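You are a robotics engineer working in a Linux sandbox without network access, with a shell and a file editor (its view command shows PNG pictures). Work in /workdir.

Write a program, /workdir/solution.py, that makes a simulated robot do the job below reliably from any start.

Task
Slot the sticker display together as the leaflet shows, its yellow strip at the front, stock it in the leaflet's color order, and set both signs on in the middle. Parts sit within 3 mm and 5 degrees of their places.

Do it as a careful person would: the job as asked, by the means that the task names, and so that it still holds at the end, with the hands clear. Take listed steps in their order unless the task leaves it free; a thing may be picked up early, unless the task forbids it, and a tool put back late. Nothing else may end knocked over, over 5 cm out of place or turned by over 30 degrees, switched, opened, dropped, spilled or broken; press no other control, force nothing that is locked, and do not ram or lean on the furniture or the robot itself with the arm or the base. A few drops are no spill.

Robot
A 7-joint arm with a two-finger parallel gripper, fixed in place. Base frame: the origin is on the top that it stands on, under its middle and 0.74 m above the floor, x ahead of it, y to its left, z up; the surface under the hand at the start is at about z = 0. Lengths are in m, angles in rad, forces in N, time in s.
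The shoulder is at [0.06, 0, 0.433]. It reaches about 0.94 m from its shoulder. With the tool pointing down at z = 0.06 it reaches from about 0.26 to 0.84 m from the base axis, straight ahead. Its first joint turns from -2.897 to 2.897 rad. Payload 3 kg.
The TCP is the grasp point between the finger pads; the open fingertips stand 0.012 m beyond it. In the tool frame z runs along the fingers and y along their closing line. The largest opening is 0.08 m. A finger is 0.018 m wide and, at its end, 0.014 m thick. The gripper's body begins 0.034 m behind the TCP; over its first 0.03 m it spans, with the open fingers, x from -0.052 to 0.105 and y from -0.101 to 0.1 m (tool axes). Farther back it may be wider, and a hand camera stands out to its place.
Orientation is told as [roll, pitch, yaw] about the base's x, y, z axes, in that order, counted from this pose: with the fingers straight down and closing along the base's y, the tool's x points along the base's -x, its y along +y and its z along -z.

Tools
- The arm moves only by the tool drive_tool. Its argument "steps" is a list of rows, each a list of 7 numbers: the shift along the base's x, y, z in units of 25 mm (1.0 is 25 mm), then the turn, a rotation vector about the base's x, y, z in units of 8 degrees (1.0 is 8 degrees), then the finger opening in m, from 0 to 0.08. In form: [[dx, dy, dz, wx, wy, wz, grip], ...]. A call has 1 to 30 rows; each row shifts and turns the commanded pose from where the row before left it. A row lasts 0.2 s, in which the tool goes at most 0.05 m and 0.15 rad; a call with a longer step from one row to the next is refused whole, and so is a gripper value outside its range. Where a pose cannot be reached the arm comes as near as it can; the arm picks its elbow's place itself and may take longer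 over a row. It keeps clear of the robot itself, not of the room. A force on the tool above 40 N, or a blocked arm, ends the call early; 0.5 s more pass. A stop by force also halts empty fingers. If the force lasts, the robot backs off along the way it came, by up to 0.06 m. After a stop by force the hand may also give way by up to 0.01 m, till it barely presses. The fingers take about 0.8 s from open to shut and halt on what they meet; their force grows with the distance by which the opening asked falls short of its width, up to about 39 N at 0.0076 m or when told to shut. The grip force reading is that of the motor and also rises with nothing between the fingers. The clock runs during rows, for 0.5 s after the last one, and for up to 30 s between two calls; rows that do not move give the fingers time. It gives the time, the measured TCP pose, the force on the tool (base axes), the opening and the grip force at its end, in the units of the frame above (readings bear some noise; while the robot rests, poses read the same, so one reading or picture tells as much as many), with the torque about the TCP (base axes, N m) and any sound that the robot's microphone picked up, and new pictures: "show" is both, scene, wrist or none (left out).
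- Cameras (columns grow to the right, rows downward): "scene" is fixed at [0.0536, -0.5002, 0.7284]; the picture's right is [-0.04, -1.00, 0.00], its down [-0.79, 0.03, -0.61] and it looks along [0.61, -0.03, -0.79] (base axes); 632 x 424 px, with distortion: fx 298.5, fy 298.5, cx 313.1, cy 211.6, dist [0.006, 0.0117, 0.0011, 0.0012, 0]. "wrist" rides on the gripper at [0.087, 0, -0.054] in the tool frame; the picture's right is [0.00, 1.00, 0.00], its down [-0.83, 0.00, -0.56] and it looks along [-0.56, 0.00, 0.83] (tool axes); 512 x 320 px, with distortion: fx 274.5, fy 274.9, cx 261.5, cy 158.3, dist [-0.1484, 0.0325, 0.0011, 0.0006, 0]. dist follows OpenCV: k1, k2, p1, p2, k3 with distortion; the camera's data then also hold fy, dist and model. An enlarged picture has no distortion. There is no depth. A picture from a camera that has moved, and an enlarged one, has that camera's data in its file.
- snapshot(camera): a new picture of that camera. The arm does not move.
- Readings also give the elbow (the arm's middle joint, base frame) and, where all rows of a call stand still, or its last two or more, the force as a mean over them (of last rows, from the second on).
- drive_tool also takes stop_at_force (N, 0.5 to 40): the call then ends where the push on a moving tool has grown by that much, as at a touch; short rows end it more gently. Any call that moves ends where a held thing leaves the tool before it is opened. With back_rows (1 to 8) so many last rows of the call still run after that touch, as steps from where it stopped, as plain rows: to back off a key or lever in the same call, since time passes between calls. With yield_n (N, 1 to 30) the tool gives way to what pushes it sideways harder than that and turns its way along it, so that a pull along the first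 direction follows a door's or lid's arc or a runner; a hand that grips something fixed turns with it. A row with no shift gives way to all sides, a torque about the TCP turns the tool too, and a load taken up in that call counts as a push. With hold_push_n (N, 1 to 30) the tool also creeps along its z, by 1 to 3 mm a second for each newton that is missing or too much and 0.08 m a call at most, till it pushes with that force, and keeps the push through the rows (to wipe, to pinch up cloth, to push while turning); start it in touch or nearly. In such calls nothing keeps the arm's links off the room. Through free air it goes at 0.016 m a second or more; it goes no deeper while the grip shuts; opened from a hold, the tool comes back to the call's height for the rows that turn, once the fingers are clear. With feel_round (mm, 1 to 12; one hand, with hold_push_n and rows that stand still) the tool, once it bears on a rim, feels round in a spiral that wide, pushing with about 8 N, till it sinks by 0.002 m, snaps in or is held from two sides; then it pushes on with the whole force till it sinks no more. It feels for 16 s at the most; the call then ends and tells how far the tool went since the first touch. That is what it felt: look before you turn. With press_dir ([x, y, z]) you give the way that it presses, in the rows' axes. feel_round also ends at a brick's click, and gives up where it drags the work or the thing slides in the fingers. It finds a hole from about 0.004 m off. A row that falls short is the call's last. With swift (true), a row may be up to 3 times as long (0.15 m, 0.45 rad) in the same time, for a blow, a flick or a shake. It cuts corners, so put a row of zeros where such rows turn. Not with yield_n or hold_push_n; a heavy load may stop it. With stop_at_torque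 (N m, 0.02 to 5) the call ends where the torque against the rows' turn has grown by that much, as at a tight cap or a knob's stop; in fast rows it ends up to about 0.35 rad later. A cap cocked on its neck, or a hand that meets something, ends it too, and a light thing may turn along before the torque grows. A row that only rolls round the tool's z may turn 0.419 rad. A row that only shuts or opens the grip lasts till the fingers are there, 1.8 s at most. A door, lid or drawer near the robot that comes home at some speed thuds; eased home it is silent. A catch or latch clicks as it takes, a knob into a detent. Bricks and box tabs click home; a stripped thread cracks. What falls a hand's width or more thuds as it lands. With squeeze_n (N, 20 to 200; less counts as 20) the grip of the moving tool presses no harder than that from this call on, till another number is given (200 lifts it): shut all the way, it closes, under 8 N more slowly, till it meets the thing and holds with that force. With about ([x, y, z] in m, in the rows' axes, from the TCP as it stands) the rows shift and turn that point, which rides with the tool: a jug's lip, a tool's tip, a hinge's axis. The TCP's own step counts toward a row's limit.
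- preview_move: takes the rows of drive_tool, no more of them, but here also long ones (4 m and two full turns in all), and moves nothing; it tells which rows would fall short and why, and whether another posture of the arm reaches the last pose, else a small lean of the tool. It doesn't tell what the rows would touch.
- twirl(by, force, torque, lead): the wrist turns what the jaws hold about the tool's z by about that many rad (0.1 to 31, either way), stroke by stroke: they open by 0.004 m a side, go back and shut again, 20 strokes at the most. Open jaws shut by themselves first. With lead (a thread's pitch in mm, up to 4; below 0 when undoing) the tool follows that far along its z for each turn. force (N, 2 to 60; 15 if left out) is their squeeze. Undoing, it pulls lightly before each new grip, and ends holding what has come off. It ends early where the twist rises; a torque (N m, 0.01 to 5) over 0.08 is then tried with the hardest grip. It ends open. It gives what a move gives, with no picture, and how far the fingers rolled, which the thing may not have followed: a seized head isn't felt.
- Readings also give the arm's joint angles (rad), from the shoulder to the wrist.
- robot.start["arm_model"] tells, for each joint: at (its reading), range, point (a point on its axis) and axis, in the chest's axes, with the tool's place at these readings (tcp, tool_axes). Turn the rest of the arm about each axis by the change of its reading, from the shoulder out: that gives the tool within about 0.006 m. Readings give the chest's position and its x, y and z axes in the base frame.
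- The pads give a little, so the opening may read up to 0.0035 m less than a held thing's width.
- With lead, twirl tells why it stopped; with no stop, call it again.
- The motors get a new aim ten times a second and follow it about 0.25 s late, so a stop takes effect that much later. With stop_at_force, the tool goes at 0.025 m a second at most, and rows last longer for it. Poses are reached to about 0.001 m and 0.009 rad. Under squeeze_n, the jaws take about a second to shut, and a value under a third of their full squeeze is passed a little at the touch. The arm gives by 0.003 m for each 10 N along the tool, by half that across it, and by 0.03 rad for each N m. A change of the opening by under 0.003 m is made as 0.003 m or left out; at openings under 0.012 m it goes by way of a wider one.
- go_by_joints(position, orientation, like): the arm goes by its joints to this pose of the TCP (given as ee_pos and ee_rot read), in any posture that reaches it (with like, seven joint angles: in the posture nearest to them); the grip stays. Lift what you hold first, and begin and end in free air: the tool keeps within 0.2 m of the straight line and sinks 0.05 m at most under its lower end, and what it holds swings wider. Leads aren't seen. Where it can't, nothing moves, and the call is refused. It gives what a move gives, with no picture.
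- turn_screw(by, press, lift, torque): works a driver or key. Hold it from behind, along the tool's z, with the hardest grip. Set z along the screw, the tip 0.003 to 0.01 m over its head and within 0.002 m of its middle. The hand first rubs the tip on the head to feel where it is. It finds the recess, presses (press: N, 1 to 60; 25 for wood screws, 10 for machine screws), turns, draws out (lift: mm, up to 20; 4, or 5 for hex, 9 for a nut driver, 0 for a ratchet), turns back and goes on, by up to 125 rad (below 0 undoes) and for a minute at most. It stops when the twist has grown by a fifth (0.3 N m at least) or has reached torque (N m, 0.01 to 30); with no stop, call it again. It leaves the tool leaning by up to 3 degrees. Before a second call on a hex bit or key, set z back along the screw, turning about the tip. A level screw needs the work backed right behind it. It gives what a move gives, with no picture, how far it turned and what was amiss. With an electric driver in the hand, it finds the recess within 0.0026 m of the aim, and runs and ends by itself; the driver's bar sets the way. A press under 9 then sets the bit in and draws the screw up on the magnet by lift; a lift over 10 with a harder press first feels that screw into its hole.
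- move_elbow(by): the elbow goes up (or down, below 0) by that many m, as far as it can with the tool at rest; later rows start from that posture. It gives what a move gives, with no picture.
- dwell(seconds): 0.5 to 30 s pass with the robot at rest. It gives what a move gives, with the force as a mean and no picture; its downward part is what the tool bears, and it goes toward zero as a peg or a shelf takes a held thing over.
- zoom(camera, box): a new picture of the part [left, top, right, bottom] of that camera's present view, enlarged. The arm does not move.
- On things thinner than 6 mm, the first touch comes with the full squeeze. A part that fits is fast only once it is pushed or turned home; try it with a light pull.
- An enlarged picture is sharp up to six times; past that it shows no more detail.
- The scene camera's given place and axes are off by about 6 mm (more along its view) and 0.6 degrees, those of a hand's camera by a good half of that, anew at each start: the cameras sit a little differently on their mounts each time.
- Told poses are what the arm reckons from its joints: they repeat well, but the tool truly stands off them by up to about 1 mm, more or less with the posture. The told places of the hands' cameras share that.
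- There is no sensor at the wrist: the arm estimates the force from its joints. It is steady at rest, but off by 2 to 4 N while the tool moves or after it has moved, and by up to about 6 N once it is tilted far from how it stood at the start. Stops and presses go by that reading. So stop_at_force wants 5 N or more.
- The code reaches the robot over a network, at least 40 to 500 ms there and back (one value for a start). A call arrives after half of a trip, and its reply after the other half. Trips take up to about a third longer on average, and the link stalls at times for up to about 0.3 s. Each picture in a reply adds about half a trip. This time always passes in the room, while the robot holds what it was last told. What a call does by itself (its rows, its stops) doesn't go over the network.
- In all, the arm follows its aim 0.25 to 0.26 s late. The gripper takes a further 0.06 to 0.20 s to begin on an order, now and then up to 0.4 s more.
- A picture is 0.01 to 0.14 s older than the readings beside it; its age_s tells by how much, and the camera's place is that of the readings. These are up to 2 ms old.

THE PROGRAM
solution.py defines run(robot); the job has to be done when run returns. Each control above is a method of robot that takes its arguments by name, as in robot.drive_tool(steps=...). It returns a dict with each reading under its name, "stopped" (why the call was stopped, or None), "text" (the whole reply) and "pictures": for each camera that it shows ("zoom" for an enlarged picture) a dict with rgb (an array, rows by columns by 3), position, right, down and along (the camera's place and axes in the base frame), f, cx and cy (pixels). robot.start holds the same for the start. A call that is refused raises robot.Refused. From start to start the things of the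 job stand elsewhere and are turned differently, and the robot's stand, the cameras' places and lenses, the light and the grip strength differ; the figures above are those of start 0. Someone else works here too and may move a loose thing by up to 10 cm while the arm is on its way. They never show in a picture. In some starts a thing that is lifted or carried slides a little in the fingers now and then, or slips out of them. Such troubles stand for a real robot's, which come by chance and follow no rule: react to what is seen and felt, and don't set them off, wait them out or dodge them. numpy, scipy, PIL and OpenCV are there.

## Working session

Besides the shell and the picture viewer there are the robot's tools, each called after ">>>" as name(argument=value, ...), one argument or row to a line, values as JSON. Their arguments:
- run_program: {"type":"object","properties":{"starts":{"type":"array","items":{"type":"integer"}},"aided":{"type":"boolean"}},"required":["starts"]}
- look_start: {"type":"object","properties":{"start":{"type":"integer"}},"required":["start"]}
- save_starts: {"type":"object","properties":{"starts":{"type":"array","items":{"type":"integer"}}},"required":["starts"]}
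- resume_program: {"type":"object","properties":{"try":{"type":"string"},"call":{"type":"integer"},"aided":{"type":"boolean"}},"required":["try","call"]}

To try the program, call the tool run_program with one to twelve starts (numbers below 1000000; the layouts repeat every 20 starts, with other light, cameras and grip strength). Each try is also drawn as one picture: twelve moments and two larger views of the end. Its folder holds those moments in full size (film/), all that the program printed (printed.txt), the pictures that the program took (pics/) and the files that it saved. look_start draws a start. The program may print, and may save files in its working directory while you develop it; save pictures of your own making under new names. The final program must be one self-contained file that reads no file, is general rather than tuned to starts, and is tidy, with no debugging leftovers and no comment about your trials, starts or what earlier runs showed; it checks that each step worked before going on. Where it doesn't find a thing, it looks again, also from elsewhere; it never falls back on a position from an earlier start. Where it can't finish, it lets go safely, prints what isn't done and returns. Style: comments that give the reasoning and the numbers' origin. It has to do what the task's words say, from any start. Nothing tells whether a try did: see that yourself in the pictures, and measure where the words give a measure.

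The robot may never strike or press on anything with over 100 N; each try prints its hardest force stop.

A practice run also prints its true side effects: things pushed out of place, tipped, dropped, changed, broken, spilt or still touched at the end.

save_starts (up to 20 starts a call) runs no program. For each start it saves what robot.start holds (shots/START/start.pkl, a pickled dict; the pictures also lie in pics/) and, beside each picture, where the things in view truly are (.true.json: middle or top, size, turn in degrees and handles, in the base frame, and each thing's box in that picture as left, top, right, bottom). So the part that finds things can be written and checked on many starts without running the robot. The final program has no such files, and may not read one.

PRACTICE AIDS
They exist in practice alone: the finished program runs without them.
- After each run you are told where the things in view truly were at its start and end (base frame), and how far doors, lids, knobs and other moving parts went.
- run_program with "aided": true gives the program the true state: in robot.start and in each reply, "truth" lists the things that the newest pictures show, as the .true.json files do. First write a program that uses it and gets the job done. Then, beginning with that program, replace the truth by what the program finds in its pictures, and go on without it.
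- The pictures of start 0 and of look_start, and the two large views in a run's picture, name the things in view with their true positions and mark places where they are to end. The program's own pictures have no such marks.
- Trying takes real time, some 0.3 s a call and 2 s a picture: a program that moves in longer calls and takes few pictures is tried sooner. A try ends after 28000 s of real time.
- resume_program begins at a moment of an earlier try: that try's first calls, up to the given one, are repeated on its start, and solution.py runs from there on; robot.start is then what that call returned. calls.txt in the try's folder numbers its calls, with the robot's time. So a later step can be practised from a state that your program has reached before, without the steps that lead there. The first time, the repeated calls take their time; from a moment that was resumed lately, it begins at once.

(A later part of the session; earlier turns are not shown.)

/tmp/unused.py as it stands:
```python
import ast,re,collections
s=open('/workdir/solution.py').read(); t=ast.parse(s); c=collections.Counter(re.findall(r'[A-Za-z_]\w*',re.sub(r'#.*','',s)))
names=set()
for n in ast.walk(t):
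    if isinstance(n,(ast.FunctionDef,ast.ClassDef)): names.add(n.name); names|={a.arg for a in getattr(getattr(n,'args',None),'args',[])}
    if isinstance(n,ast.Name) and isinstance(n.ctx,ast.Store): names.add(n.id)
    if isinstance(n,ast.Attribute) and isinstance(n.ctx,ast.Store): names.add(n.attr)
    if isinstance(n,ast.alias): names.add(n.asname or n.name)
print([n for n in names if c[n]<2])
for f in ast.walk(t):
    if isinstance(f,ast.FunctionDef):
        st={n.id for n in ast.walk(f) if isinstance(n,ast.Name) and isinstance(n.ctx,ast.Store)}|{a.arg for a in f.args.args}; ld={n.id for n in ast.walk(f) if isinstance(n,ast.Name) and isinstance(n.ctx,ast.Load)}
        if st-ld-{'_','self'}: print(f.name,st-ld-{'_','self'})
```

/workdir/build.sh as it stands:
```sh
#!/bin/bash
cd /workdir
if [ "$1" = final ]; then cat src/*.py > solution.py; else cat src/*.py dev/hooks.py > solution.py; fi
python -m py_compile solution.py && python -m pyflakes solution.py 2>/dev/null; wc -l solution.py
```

```bash
cd /workdir && cat src/30_vision.py
```

```text
# ----------------------------------------------------------------------------
# Seeing: colours give a thing's rough pose, its edges the exact one
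# ----------------------------------------------------------------------------

# Each colour from deep shade to full light, as a camera of average gain shows it.
PALETTE = {
    "mat": ((26, 42, 61), (40, 57, 78), (62, 79, 103), (88, 108, 137)),
    "wood": ((47, 35, 6), (72, 57, 27), (121, 97, 61), (199, 163, 115)),
    "white": ((68, 66, 56), (89, 88, 78), (132, 130, 121), (205, 202, 190)),
    "mint": ((20, 48, 32), (38, 69, 55), (73, 102, 84), (122, 162, 142)),
    "amber": ((74, 52, 2), (115, 88, 8), (137, 105, 16), (180, 137, 30)),
    "red": ((46, 1, 1), (84, 5, 3), (127, 21, 14), (190, 43, 38)),
    "orange": ((79, 41, 6), (115, 63, 13), (165, 91, 25), (232, 127, 44)),
    "yellow": ((84, 71, 4), (120, 101, 10), (165, 142, 24), (229, 193, 42)),
    "green": ((2, 42, 5), (6, 67, 17), (27, 99, 33), (57, 140, 66)),
    "teal": ((1, 44, 42), (2, 66, 66), (11, 100, 96), (28, 144, 138)),
    "blue": ((1, 16, 46), (2, 31, 74), (14, 54, 116), (43, 89, 170)),
    "purple": ((22, 2, 44), (43, 7, 68), (70, 30, 100), (110, 63, 151)),
    "pink": ((76, 23, 48), (106, 48, 74), (158, 88, 112), (233, 136, 169)),
    "brown": ((27, 9, 1), (46, 23, 3), (76, 40, 14), (108, 67, 39)),
}
# What may pass for each, in shade or with a sheen on it.
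LOOK_ALIKES = {"orange": "brown", "brown": "orange", "yellow": "amber", "amber": "yellow"}


def tint(rgb):
    """Two numbers for the hue and its strength, and the logarithm of the brightness."""
    r, g, b = np.moveaxis(np.asarray(rgb, np.float32) + 8, -1, 0)    # the offset calms grain in the dark
    total = r + g + b
    return np.stack([r - b, (2 * g - r - b) / 3 ** 0.5], -1) / total[..., None], np.log(total / 3)


def colour_misfit(rgb, shades, gain):
    """Squared distance from a colour of the palette, in units of its spread over light and shade."""
    hue, light = tint(rgb / gain)
    hues, lights = tint(shades)
    expected = np.stack([np.interp(light, lights, h) for h in hues.T], -1)
    strength, way, miss = np.linalg.norm(expected, axis=-1), unit(expected), hue - expected
    grain = 0.9 / np.exp(light) / np.sqrt(gain.mean())
    along, across = (miss * way).sum(-1), miss[..., 0] * way[..., 1] - miss[..., 1] * way[..., 0]
    beyond = np.maximum(0, np.maximum(lights[0] - light, light - lights[-1]) - 0.12)
    return ((along / (0.02 + 0.1 * strength + grain)) ** 2 + (across / (0.008 + 0.035 * strength + grain)) ** 2
            + (beyond / 0.12) ** 2)


@functools.cache
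def likeness_tables(gain):
    """How well each colour fits, beside the best one (0 to 1), for 64 levels of red, green and blue.
    The levels go by the square root, so they are finer in the dark."""
    rgb, gain, misfits = (np.indices((64, 64, 64), np.float32).reshape(3, -1).T + 0.5) ** 2 / 16, np.float32(gain), {}
    for colour, stages in PALETTE.items():
        shades = np.concatenate([np.linspace(*pair, 4) for pair in itertools.pairwise(stages)])
        # A bright camera may cut off the strongest channel.
        misfits[colour] = np.minimum(*(colour_misfit(rgb, np.minimum(shades, top), gain) for top in (255 / gain, 255)))
    best = np.minimum(np.min(list(misfits.values()), axis=0), 12)
    return {colour: (1 / (1 + np.exp(np.minimum(misfit - best - 3, 30)))).astype(np.float32)
            for colour, misfit in misfits.items()}


class Thing:
    def __init__(self, name, shape, pose=None):
        self.name, self.shape, self.pose = name, shape, pose

    @property
    def middle(self):
        return apply(self.pose, self.shape.middle)

    @property
    def bottom(self):
        return apply(self.pose, self.shape.vertices)[:, 2].min()

    @property
    def top(self):
        return apply(self.pose, self.shape.corners)[:, 2].max()

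    def hit(self, eye, rays):
        """How far each ray from the eye goes till it enters the thing (infinity if it doesn't)."""
        eye, rays = apply(inverse(self.pose), eye), rays @ self.pose[:3, :3]

        def entry(planes, rays):
            # Shrunk a little, so that a solid does not hide its own edges.
            height, fall = planes[:, :3] @ eye + planes[:, 3] + 0.15 * MM, -planes[:, :3] @ rays.T + 1e-12
            cut = height[:, None] / fall
            first, last = np.where(fall > 0, cut, 0).max(0), np.where(fall < 0, cut, np.inf).min(0)
            return np.where(first < last, first, np.inf)

        low, high = self.shape.bounds[0]
        depth = entry(np.c_[np.r_[np.eye(3), -np.eye(3)], np.r_[-high, low]], rays)
        near = np.isfinite(depth)
        if near.any():
            depth[near] = np.min([entry(planes, rays[near]) for planes in self.shape.solids], axis=0)
        return depth


class Camera:
    """What is learnt about a camera: how it sits off its told pose, and the gain of its red, green and blue."""

    def __init__(self):
        self.error = np.zeros(6)
        self.gain = np.ones(3)


class View:
    """An enlarged (so undistorted) picture."""

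    def __init__(self, picture, camera, hand=None):
        self.camera, self.hand = camera, hand
        self.rgb = picture["rgb"].astype(np.float32)
        self.told = frame(picture["position"], Rotation.from_matrix(
            np.transpose([picture[key] for key in ("right", "down", "along")])).as_matrix())
        self.f, self.centre = picture["f"], np.array([picture["cx"], picture["cy"]])
        self.size = np.array(self.rgb.shape[1::-1])
        r, g, b = np.moveaxis((4 * np.sqrt(cv2.GaussianBlur(self.rgb, (0, 0), 0.6))).astype(np.int32), -1, 0)
        self.levels = (r * 64 + g) * 64 + b
        self.shadows = {}

    @property
    def pose(self):
        return self.told @ twist(self.camera.error)

    def likeness(self, colour):
        return likeness_tables(tuple(self.camera.gain))[colour][self.levels]

    def bluest(self):
        """The pixels of the largest blue patch. That is the mat, whatever the camera's gain."""
        blue = -cv2.blur(tint(self.rgb)[0][..., 0], (5, 5))
        _, patches = cv2.connectedComponents((blue > max(0.01, 0.35 * np.quantile(blue, 0.98))).astype(np.uint8))
        return patches == 1 + np.bincount(patches.ravel(), minlength=2)[1:].argmax()

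    def project(self, points):
        q = apply(inverse(self.pose), points)
        return q[..., :2] / np.maximum(q[..., 2:], 1e-3) * self.f + self.centre

    def shows(self, pixels, border=0):
        return ((pixels >= border) & (pixels <= self.size - 1 - border)).all(-1)

    def rays(self, pixels):
        return unit(np.c_[(pixels - self.centre) / self.f, np.ones(len(pixels))]) @ self.pose[:3, :3].T

    def on_level(self, pixels, z):
        """Where these pixels' rays come down to a height."""
        eye, rays = self.pose[:3, 3], self.rays(pixels)
        return eye + rays * ((z - eye[2]) / np.minimum(rays[:, 2], -1e-3))[:, None]

    def shadow(self, thing):
        """The distance to a thing at every other pixel, kept for as long as it stays put."""
        relative = inverse(self.pose) @ thing.pose
        if thing not in self.shadows or not np.array_equal(self.shadows[thing][0], relative):
            depth = np.full(self.size[::-1] // 2, np.inf, np.float32)
            outline = self.project(apply(thing.pose, thing.shape.corners)) / 2
            if apply(relative, thing.shape.corners)[:, 2].min() < 0:    # it reaches behind the camera
                outline = np.array([(0, 0), self.size])
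            x0, y0, x1, y1 = np.clip([outline.min(0), outline.max(0) + 1], 0, self.size // 2).astype(int).ravel()
            y, x = np.mgrid[y0:y1, x0:x1].reshape(2, -1)
            depth[y, x] = thing.hit(self.pose[:3, 3], self.rays(2 * np.c_[x, y] + 0.5))
            self.shadows[thing] = relative, depth
        return self.shadows[thing][1]


class Evidence:
    """What one view says for and against a shape at any pose, given the things known already."""

    def __init__(self, view, shape, others):
        self.view, self.shape = view, shape
        depth = np.full(view.size[::-1] // 2, 9.0, np.float32)
        taken, alike = np.zeros(depth.shape, np.uint8), [shape.colour, LOOK_ALIKES.get(shape.colour, shape.colour)]
        for other in others + ([view.hand] if view.hand else []):
            depth = np.minimum(depth, view.shadow(other))
            if other.shape.colour in alike:
                taken |= np.isfinite(view.shadow(other))
            elif set(alike) & set(other.shape.colours):     # only its print, such as the base's yellow strip
                pixels = view.project(apply(other.pose, other.shape.specks[np.isin(other.shape.paints, alike), 0]))
                cv2.fillConvexPoly(taken, cv2.convexHull(np.round(pixels / 2).astype(np.int32)), 1)
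        size, spread = tuple(view.size), np.ones((3, 3), np.uint8)
        self.depth = cv2.resize(cv2.erode(depth, spread), size, interpolation=cv2.INTER_NEAREST)
        taken = cv2.resize(cv2.dilate(taken, spread), size, interpolation=cv2.INTER_NEAREST) > 0
        self.votes = np.array([2 * view.likeness(colour) - 1 for colour in shape.colours])
        # Colour that a known thing accounts for speaks neither for this one nor against it.
        self.votes[0][taken] = np.minimum(self.votes[0][taken], 0)

    def weigh(self, poses, count=160):
        """For each pose, in m^2: the votes' sum, the area that is seen, the area that faces the camera,
        and the area that is seen but says nothing."""
        view, probes = self.view, self.shape.probes
        relative = (inverse(view.pose) @ poses).astype(np.float32)
        eyes = -np.einsum("nij,ni->nj", relative[:, :3, :3], relative[:, :3, 3])
        # A few probes stand in for all, drawn by how much of the picture they take up.
        share = np.cumsum(probes.cover(eyes[::1 + len(eyes) // 8]).mean(0) + 0.02 * probes.area)
        pick = np.searchsorted(share, (np.arange(count) + 0.5) / count * share[-1])
        area = probes.cover(eyes, pick) * (share[-1] / count / np.diff(share, prepend=0)[pick])
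        x, y, z = (relative[:, :3, :3] @ probes.place[pick].T + relative[:, :3, 3:]).transpose(1, 0, 2)
        z = np.maximum(z, 1e-3)
        u, v = x / z * view.f + view.centre[0] + 0.5, y / z * view.f + view.centre[1] + 0.5
        shown = (u >= 0) & (u < view.size[0]) & (v >= 0) & (v < view.size[1])
        pixel = (v * shown).astype(np.int32) * view.size[0] + (u * shown).astype(np.int32)
        seen = area * (shown & (self.depth.take(pixel) > np.sqrt(x * x + y * y + z * z) - 3 * MM))
        votes = self.votes.take(pixel + probes.paint[pick] * self.depth.size) * probes.sign[pick]
        return np.array([(seen * votes).sum(1), seen.sum(1), area.sum(1), (seen * (votes == 0)).sum(1)])


def climb(evidence, poses, pivot, spread, rounds=12, tries=40):
    """Improves each pose by random steps, dropping the worst as it goes; returns the rest, best first.
    The spread is given along and about the pivot's axes."""
    rng = np.random.default_rng(0)
    for k in range(rounds):
        # Each step is of its own size and leaves some axes alone, or the weak axes would never settle.
        size = 0.88 ** k * 10 ** rng.uniform(-0.7, 0.2, (len(poses), tries, 1))
        steps = rng.normal(size=(len(poses), tries, 6)) * spread * size * (rng.random((len(poses), tries, 6)) < 0.45)
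        steps[:, 0] = 0
        trials = (poses @ pivot)[:, None] @ twist(steps) @ inverse(pivot)
        votes = sum(e.weigh(trials.reshape(-1, 4, 4))[0] for e in evidence).reshape(len(poses), tries)
        order = np.argsort(-votes.max(1))[:max(1, len(poses) * 4 // 5)]
        poses = trials[order, votes.argmax(1)[order]]
    return poses


def edge_offsets(view, thing, others, reach):
    """Looks across the thing's visible edges for the picture's own. Returns the edge points (base frame),
    the pixels by which each would move per metre, and the offsets found (nan where there is no edge)."""
    C = view.pose
    points, ways = apply(thing.pose, thing.shape.edges[:, 0]), thing.shape.edges[:, 1:] @ thing.pose[:3, :3].T
    rays = unit(points - C[:3, 3])
    facing = -np.einsum("nkj,nj->nk", ways[:, 1:3], rays)
    keep = np.nonzero(view.shows(view.project(points), 4) & (facing.max(1) > 0.08)
                      & (abs((ways[:, 0] * rays).sum(1)) < 0.97))[0]
    for other in {thing, view.hand, *others} - {None}:
        keep = keep[other.hit(C[:3, 3], rays[keep]) > np.linalg.norm(points[keep] - C[:3, 3], axis=1)]
    if not len(keep):
        return np.zeros((0, 3)), np.zeros((0, 3)), np.zeros(0)
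    points, ways, facing = points[keep], ways[keep], facing[keep]

    q, pixels = apply(inverse(C), points), view.project(points)
    motion = (C[:3, :2].T - q[:, :2, None] / q[:, 2:, None] * C[:3, 2]) * (view.f / q[:, 2:, None])
    along = unit(np.einsum("nij,nj->ni", motion, ways[:, 0]))
    across = along[:, ::-1] * [-1, 1]
    across *= np.where(np.einsum("ni,nij,nj->n", across, motion, ways[:, 1] + ways[:, 2]) < 0, -1, 1)[:, None]
    slope = np.einsum("ni,nij->nj", across, motion)     # on the outline it points outward

    def profile(image, offsets, aside=0):
        spots = (pixels + aside * along)[:, None] + offsets[:, None] * across[:, None]
        return cv2.remap(image, spots.astype(np.float32), None, cv2.INTER_LINEAR, borderMode=cv2.BORDER_REPLICATE)

    offsets = np.arange(-reach - 1.5, reach + 1.6, 0.5)
    rgb = sum(profile(view.rgb, offsets, aside) for aside in (-2, -1, 0, 1, 2)) / (5 * view.camera.gain)
    change = rgb[:, 4:] + rgb[:, 3:-1] - rgb[:, 1:-3] - rgb[:, :-4]
    strength, offsets = np.linalg.norm(change, axis=2), offsets[3:-3]
    strength[(slope * ways[:, 3]).sum(1)[:, None] * change.sum(2) < 0] = 0
    before, peak, after = strength[:, :-2], strength[:, 1:-1], strength[:, 2:]
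    merit = (peak > before) * (peak >= after) * (peak > 14) * np.sqrt(peak) * np.exp(-(offsets / reach) ** 2)
    # On the outline, the thing's colour lies inside and seldom outside; a fold has it on both sides.
    own = view.likeness(thing.shape.colour)
    inside, outside = profile(own, offsets - 2), profile(own, offsets + 2)
    merit *= 0.2 + np.where((facing.min(1) < 0.08)[:, None], inside * (1 - 0.7 * outside), np.maximum(inside, outside))
    best = np.arange(len(points)), merit.argmax(1)
    found = offsets[best[1]] + 0.25 * (after - before)[best] / np.maximum(2 * peak - before - after, 1e-6)[best]
    return points, slope, np.where(merit[best] > 0, found, np.nan)


def fit(group, views, others, pivot, spread, reaches=(4, 3, 2, 2), loose_camera=None, fingers=False):
    """Moves a group of things as one, till their edges lie on those in the views.

    The spread says how far it may be off, along and about the axes of the pivot (a frame in the base
    frame). With loose_camera (a spread, too) the camera's error is fitted along. Returns the share
    of the edge points that lie on an edge, and that share among the edges across the axis where it is least:
    a long thing that is off lengthwise still has most of its edges right.
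    """
    camera = views[0].camera
    poses, error = [thing.pose for thing in group], camera.error
    scale = np.r_[spread, np.zeros(6) if loose_camera is None else loose_camera] + 1e-9
    state = np.zeros(12)
    for reach in reaches:
        here, rows, misses = pivot @ twist(state[:6] * scale[:6]), [], []
        for view in views:
            for thing in group + ([view.hand] if fingers else []):
                points, slope, offsets = edge_offsets(view, thing, [t for t in group + others if t is not thing], reach)
                rows.append(np.hstack([sign * part @ T[:3, :3] for sign, T in ((thing in group, here), (-1, view.pose))
                                       for part in (slope, np.cross(points - T[:3, 3], slope))]) * scale)
                misses.append(offsets)
        J, miss = np.concatenate(rows), np.concatenate(misses)
        across, found = unit(J[:, :3] / scale[:3]) ** 2, np.isfinite(miss)
        J, miss = J[found], miss[found]
        step = np.zeros(12)
        for _ in range(6):
            # Neighbouring points err together, so each counts as if it were off by 2 pixels.
            weight = 0.25 / (1 + ((miss - J @ step) / max(0.4, reach / 5)) ** 2)
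            stiffness = J.T @ (J * weight[:, None]) + np.eye(12)
            step = np.linalg.solve(stiffness, J.T @ (weight * miss) - state)
        state += step
        found[found] = abs(miss - J @ step) < 0.8
        move = pivot @ twist(state[:6] * scale[:6]) @ inverse(pivot)
        for thing, pose in zip(group, poses):
            thing.pose = move @ pose
        if loose_camera is not None:
            camera.error = error + state[6:] * scale[6:]
    return found.sum() / max(len(found), 20), (found @ across / np.maximum(across.sum(0), 1)).min()


def agreement(thing, views, others):
    """How well the colours bear out a thing's pose (-1 to 1), and how many times over it is seen.
    Where it stands before something of its own colour, that counts half."""
    sums = np.array([Evidence(view, thing.shape, others).weigh(thing.pose[None], 400)[:, 0] for view in views])
    return (sums[:, 0] + 0.5 * sums[:, 3]).sum() / max(sums[:, 1].sum(), 1e-9), (sums[:, 1] / sums[:, 2]).sum()


def merit_by_view(thing, pose, views, others):
    """A pose's merit in close views. Each may shift it by the millimetre that the arm errs from pose to pose."""
    merits = []
    for view in views:
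        trial = Thing(thing.name, thing.shape, pose)
        share, _ = fit([trial], [view], others, frame(trial.middle), [0.0005] * 3 + [0.002] * 3, (4, 2, 2))
        match, seen = agreement(trial, [view], others)
        merits.append(np.array([share + match, 1]) * (seen + 1e-6))
    return np.divide(*sum(merits))


Trial = collections.namedtuple("Trial", "score merit pose")


def refine(thing, views, others, pivot, near, far, hints=()):
    """Brings a pose up to date, and returns its merit (agreement plus share of edges). The pivot is in the
    thing's frame. The pose should be right within the near spread. If the pictures leave a doubt, the hints (other
    poses) are tried, and colour leads the way over the far spread; but one view says little about depth, so
    such a find has to be clearly better."""
    def tried(pose, spread, handicap):
        thing.pose = pose
        share, weakest = fit([thing], views, others, pose @ pivot, spread, (6, 4, 3, 2) if handicap else (5, 3, 2, 2))
        merit = agreement(thing, views, others)[0] + share
        return Trial(merit + weakest - handicap if merit > 1.1 or not handicap else 0, merit, thing.pose)

    before = thing.pose
    trials = [tried(before, near, 0)]
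    if trials[0].score < 2.3:
        evidence = [Evidence(view, thing.shape, others) for view in views]
        starts = [*hints, climb(evidence, before[None], pivot, np.array(far), 16)[0]]
        trials += [tried(pose, np.maximum(near, 0.4 * np.array(far)), 0.45) for pose in starts]
    _, merit, thing.pose = max(trials, key=lambda trial: trial.score)
    return merit


def guesses(evidence, stance, floor, slack, count, tumbled):
    """Poses that lay some level edge of the shape along some bit of the outline of its colour."""
    rng, shape = np.random.default_rng(0), evidence[0].shape
    places, ways = apply(stance, shape.edges[:, 0]), shape.edges[:, 1] @ stance[:3, :3].T
    level = np.nonzero((abs(ways[:, 2]) < 0.01) & ~shape.edges[:, 4].any(1))[0]
    outlines = []
    for e in evidence:
        patch = cv2.morphologyEx((e.votes[0] > 0.1).astype(np.uint8), cv2.MORPH_OPEN, np.ones((2, 2), np.uint8))
        lines = [c[:, 0] for c in cv2.findContours(patch, cv2.RETR_LIST, cv2.CHAIN_APPROX_NONE)[0] if len(c) > 24]
        chords = np.concatenate([np.c_[c, np.roll(c, 14, 0)] for c in lines] + [np.zeros((0, 4))]).reshape(-1, 2, 2)
        chords = chords[e.view.shows(chords, 2).all(1) & np.isfinite(floor(e.view.on_level(chords[:, 0], 0.03)))]
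        outlines += [(e.view, chords)] if len(chords) else []
    poses = [np.zeros((0, 4, 4))]
    for view, chords in outlines:
        n = count // len(outlines)
        edge, chord = rng.choice(level, n), rng.choice(chords, n)
        underside = floor(view.on_level(chord[:, 0], 0.01 + places[edge, 2])) + rng.uniform(-slack, slack, n)
        a, b = (view.on_level(chord[:, k], np.nan_to_num(underside) + places[edge, 2]) for k in (0, 1))
        yaw = heading((b - a).T) - heading(ways[edge].T) + np.pi * rng.integers(2, size=n)
        turned = twist(np.outer(yaw, [0, 0, 0, 0, 0, 1]))
        if tumbled:     # two turns leave the edge on its line in the picture: about itself, and in the rays' plane
            for axis in (b - a, np.cross(b - a, a - view.pose[:3, 3])):
                turned = twist(np.c_[np.zeros((n, 3)), unit(axis) * rng.uniform(-45, 45, (n, 1)) * DEG]) @ turned
        turned[:, :3, 3] = (a + b) / 2 - np.einsum("nij,nj->ni", turned[:, :3, :3], places[edge])
        poses.append(turned[abs(turned[:, 2, 3] - floor(turned[:, :3, 3])) <= slack] @ stance)
    return np.concatenate(poses)


def search(thing, views, others, stances, floor, slack=0.003, lean=0.0, tumbled=False):
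    """Looks for a thing that rests in one of these stances: exactly, leaning by about so much round its x,
    or tumbled any way from there. floor(points) gives the height of its underside there, give or take the slack,
    and nan where it can't be. Returns (merit, pose) of the best find."""
    shape, finds = thing.shape, [(0.0, None)]
    evidence = [Evidence(view, shape, others) for view in views]
    for stance in stances if views else ():
        poses = guesses(evidence, stance, floor, slack, 9000 if tumbled else 3000, tumbled)
        votes = sum(e.weigh(poses, 64)[0] for e in evidence) if len(poses) else np.zeros(0)
        order = np.argsort(-votes)
        poses = poses[order[votes[order] > 0.5 * votes.max(initial=0)]]
        x, y, z = np.ptp(apply(stance, shape.corners), axis=0)
        pivot = inverse(stance) @ shift(z=z / 2 * tumbled)
        tilts = 0.015 / np.maximum([y, x], z) if tumbled else np.array([lean, 0])
        rough = np.r_[0.003 + 0.05 * x, 0.003 + 0.05 * y, 0.005 if tumbled else 0.001, tilts, 0.008 / max(x, y)]
        fine = np.r_[0.003, 0.003, min(slack, 0.008), np.minimum(tilts, 0.05) + 0.004, 0.05]
        # Colour alone may favour a look-alike, so the three best places each get to show their edges.
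        for _ in range(3):
            if not len(poses) or max(merit for merit, _ in finds) > 1.5:
                break
            offsets = apply(stance @ inverse(poses[0]), poses[:, :3, :3] @ shape.middle + poses[:, :3, 3])
            here = (abs(offsets[:, :2]) < 0.015 + 0.25 * np.array([x, y])).all(1)
            watching = [e for e in evidence if e.weigh(poses[:1], 32)[1].any()]
            if watching:
                pose = climb(watching, poses[here][:30 if tumbled else 10], pivot, rough, 20 if tumbled else 12)[0]
                trial = Thing(thing.name, shape, pose)
                share, _ = fit([trial], [e.view for e in watching], others, pose @ pivot, fine)
                sums = np.array([e.weigh(trial.pose[None], 400)[:, 0] for e in watching])
                # It must be seen, rest on the floor, and not borrow the edges of a known thing of its shape.
                if ((sums[:, 1] / sums[:, 2]).sum() > 0.4 and abs(trial.bottom - floor(trial.middle)) < 2.3 * slack
                        and all(np.linalg.norm(other.middle - trial.middle) > 0.004 for other in others)):
                    finds.append((sums[:, 0].sum() / sums[:, 1].sum() + share, trial.pose))
            poses = poses[~here]
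    return max(finds, key=lambda find: find[0])
```

```bash
cd /workdir && ./build.sh final && awk 'length>120' solution.py; python3 /tmp/unused.py; grep -n "open(\|import os\|pickle\|truth\|TODO\|print(" solution.py; cp solution.py /tmp/final_052.py; md5sum solution.py
```

```text
2480 solution.py
['run']
2430:            print(f"The {part.name} is given up for now: {reason}.")
2443:                    print(f"The {part.name} may be out of its place.")
2477:        print(f"Stopped: {trouble}.")
2480:    print("Not in place: " + ", ".join(left) + "." if left else "The display is built, stocked and signed.")
31de38ec1abc2934bdc8b729b55f9ca4  solution.py
```

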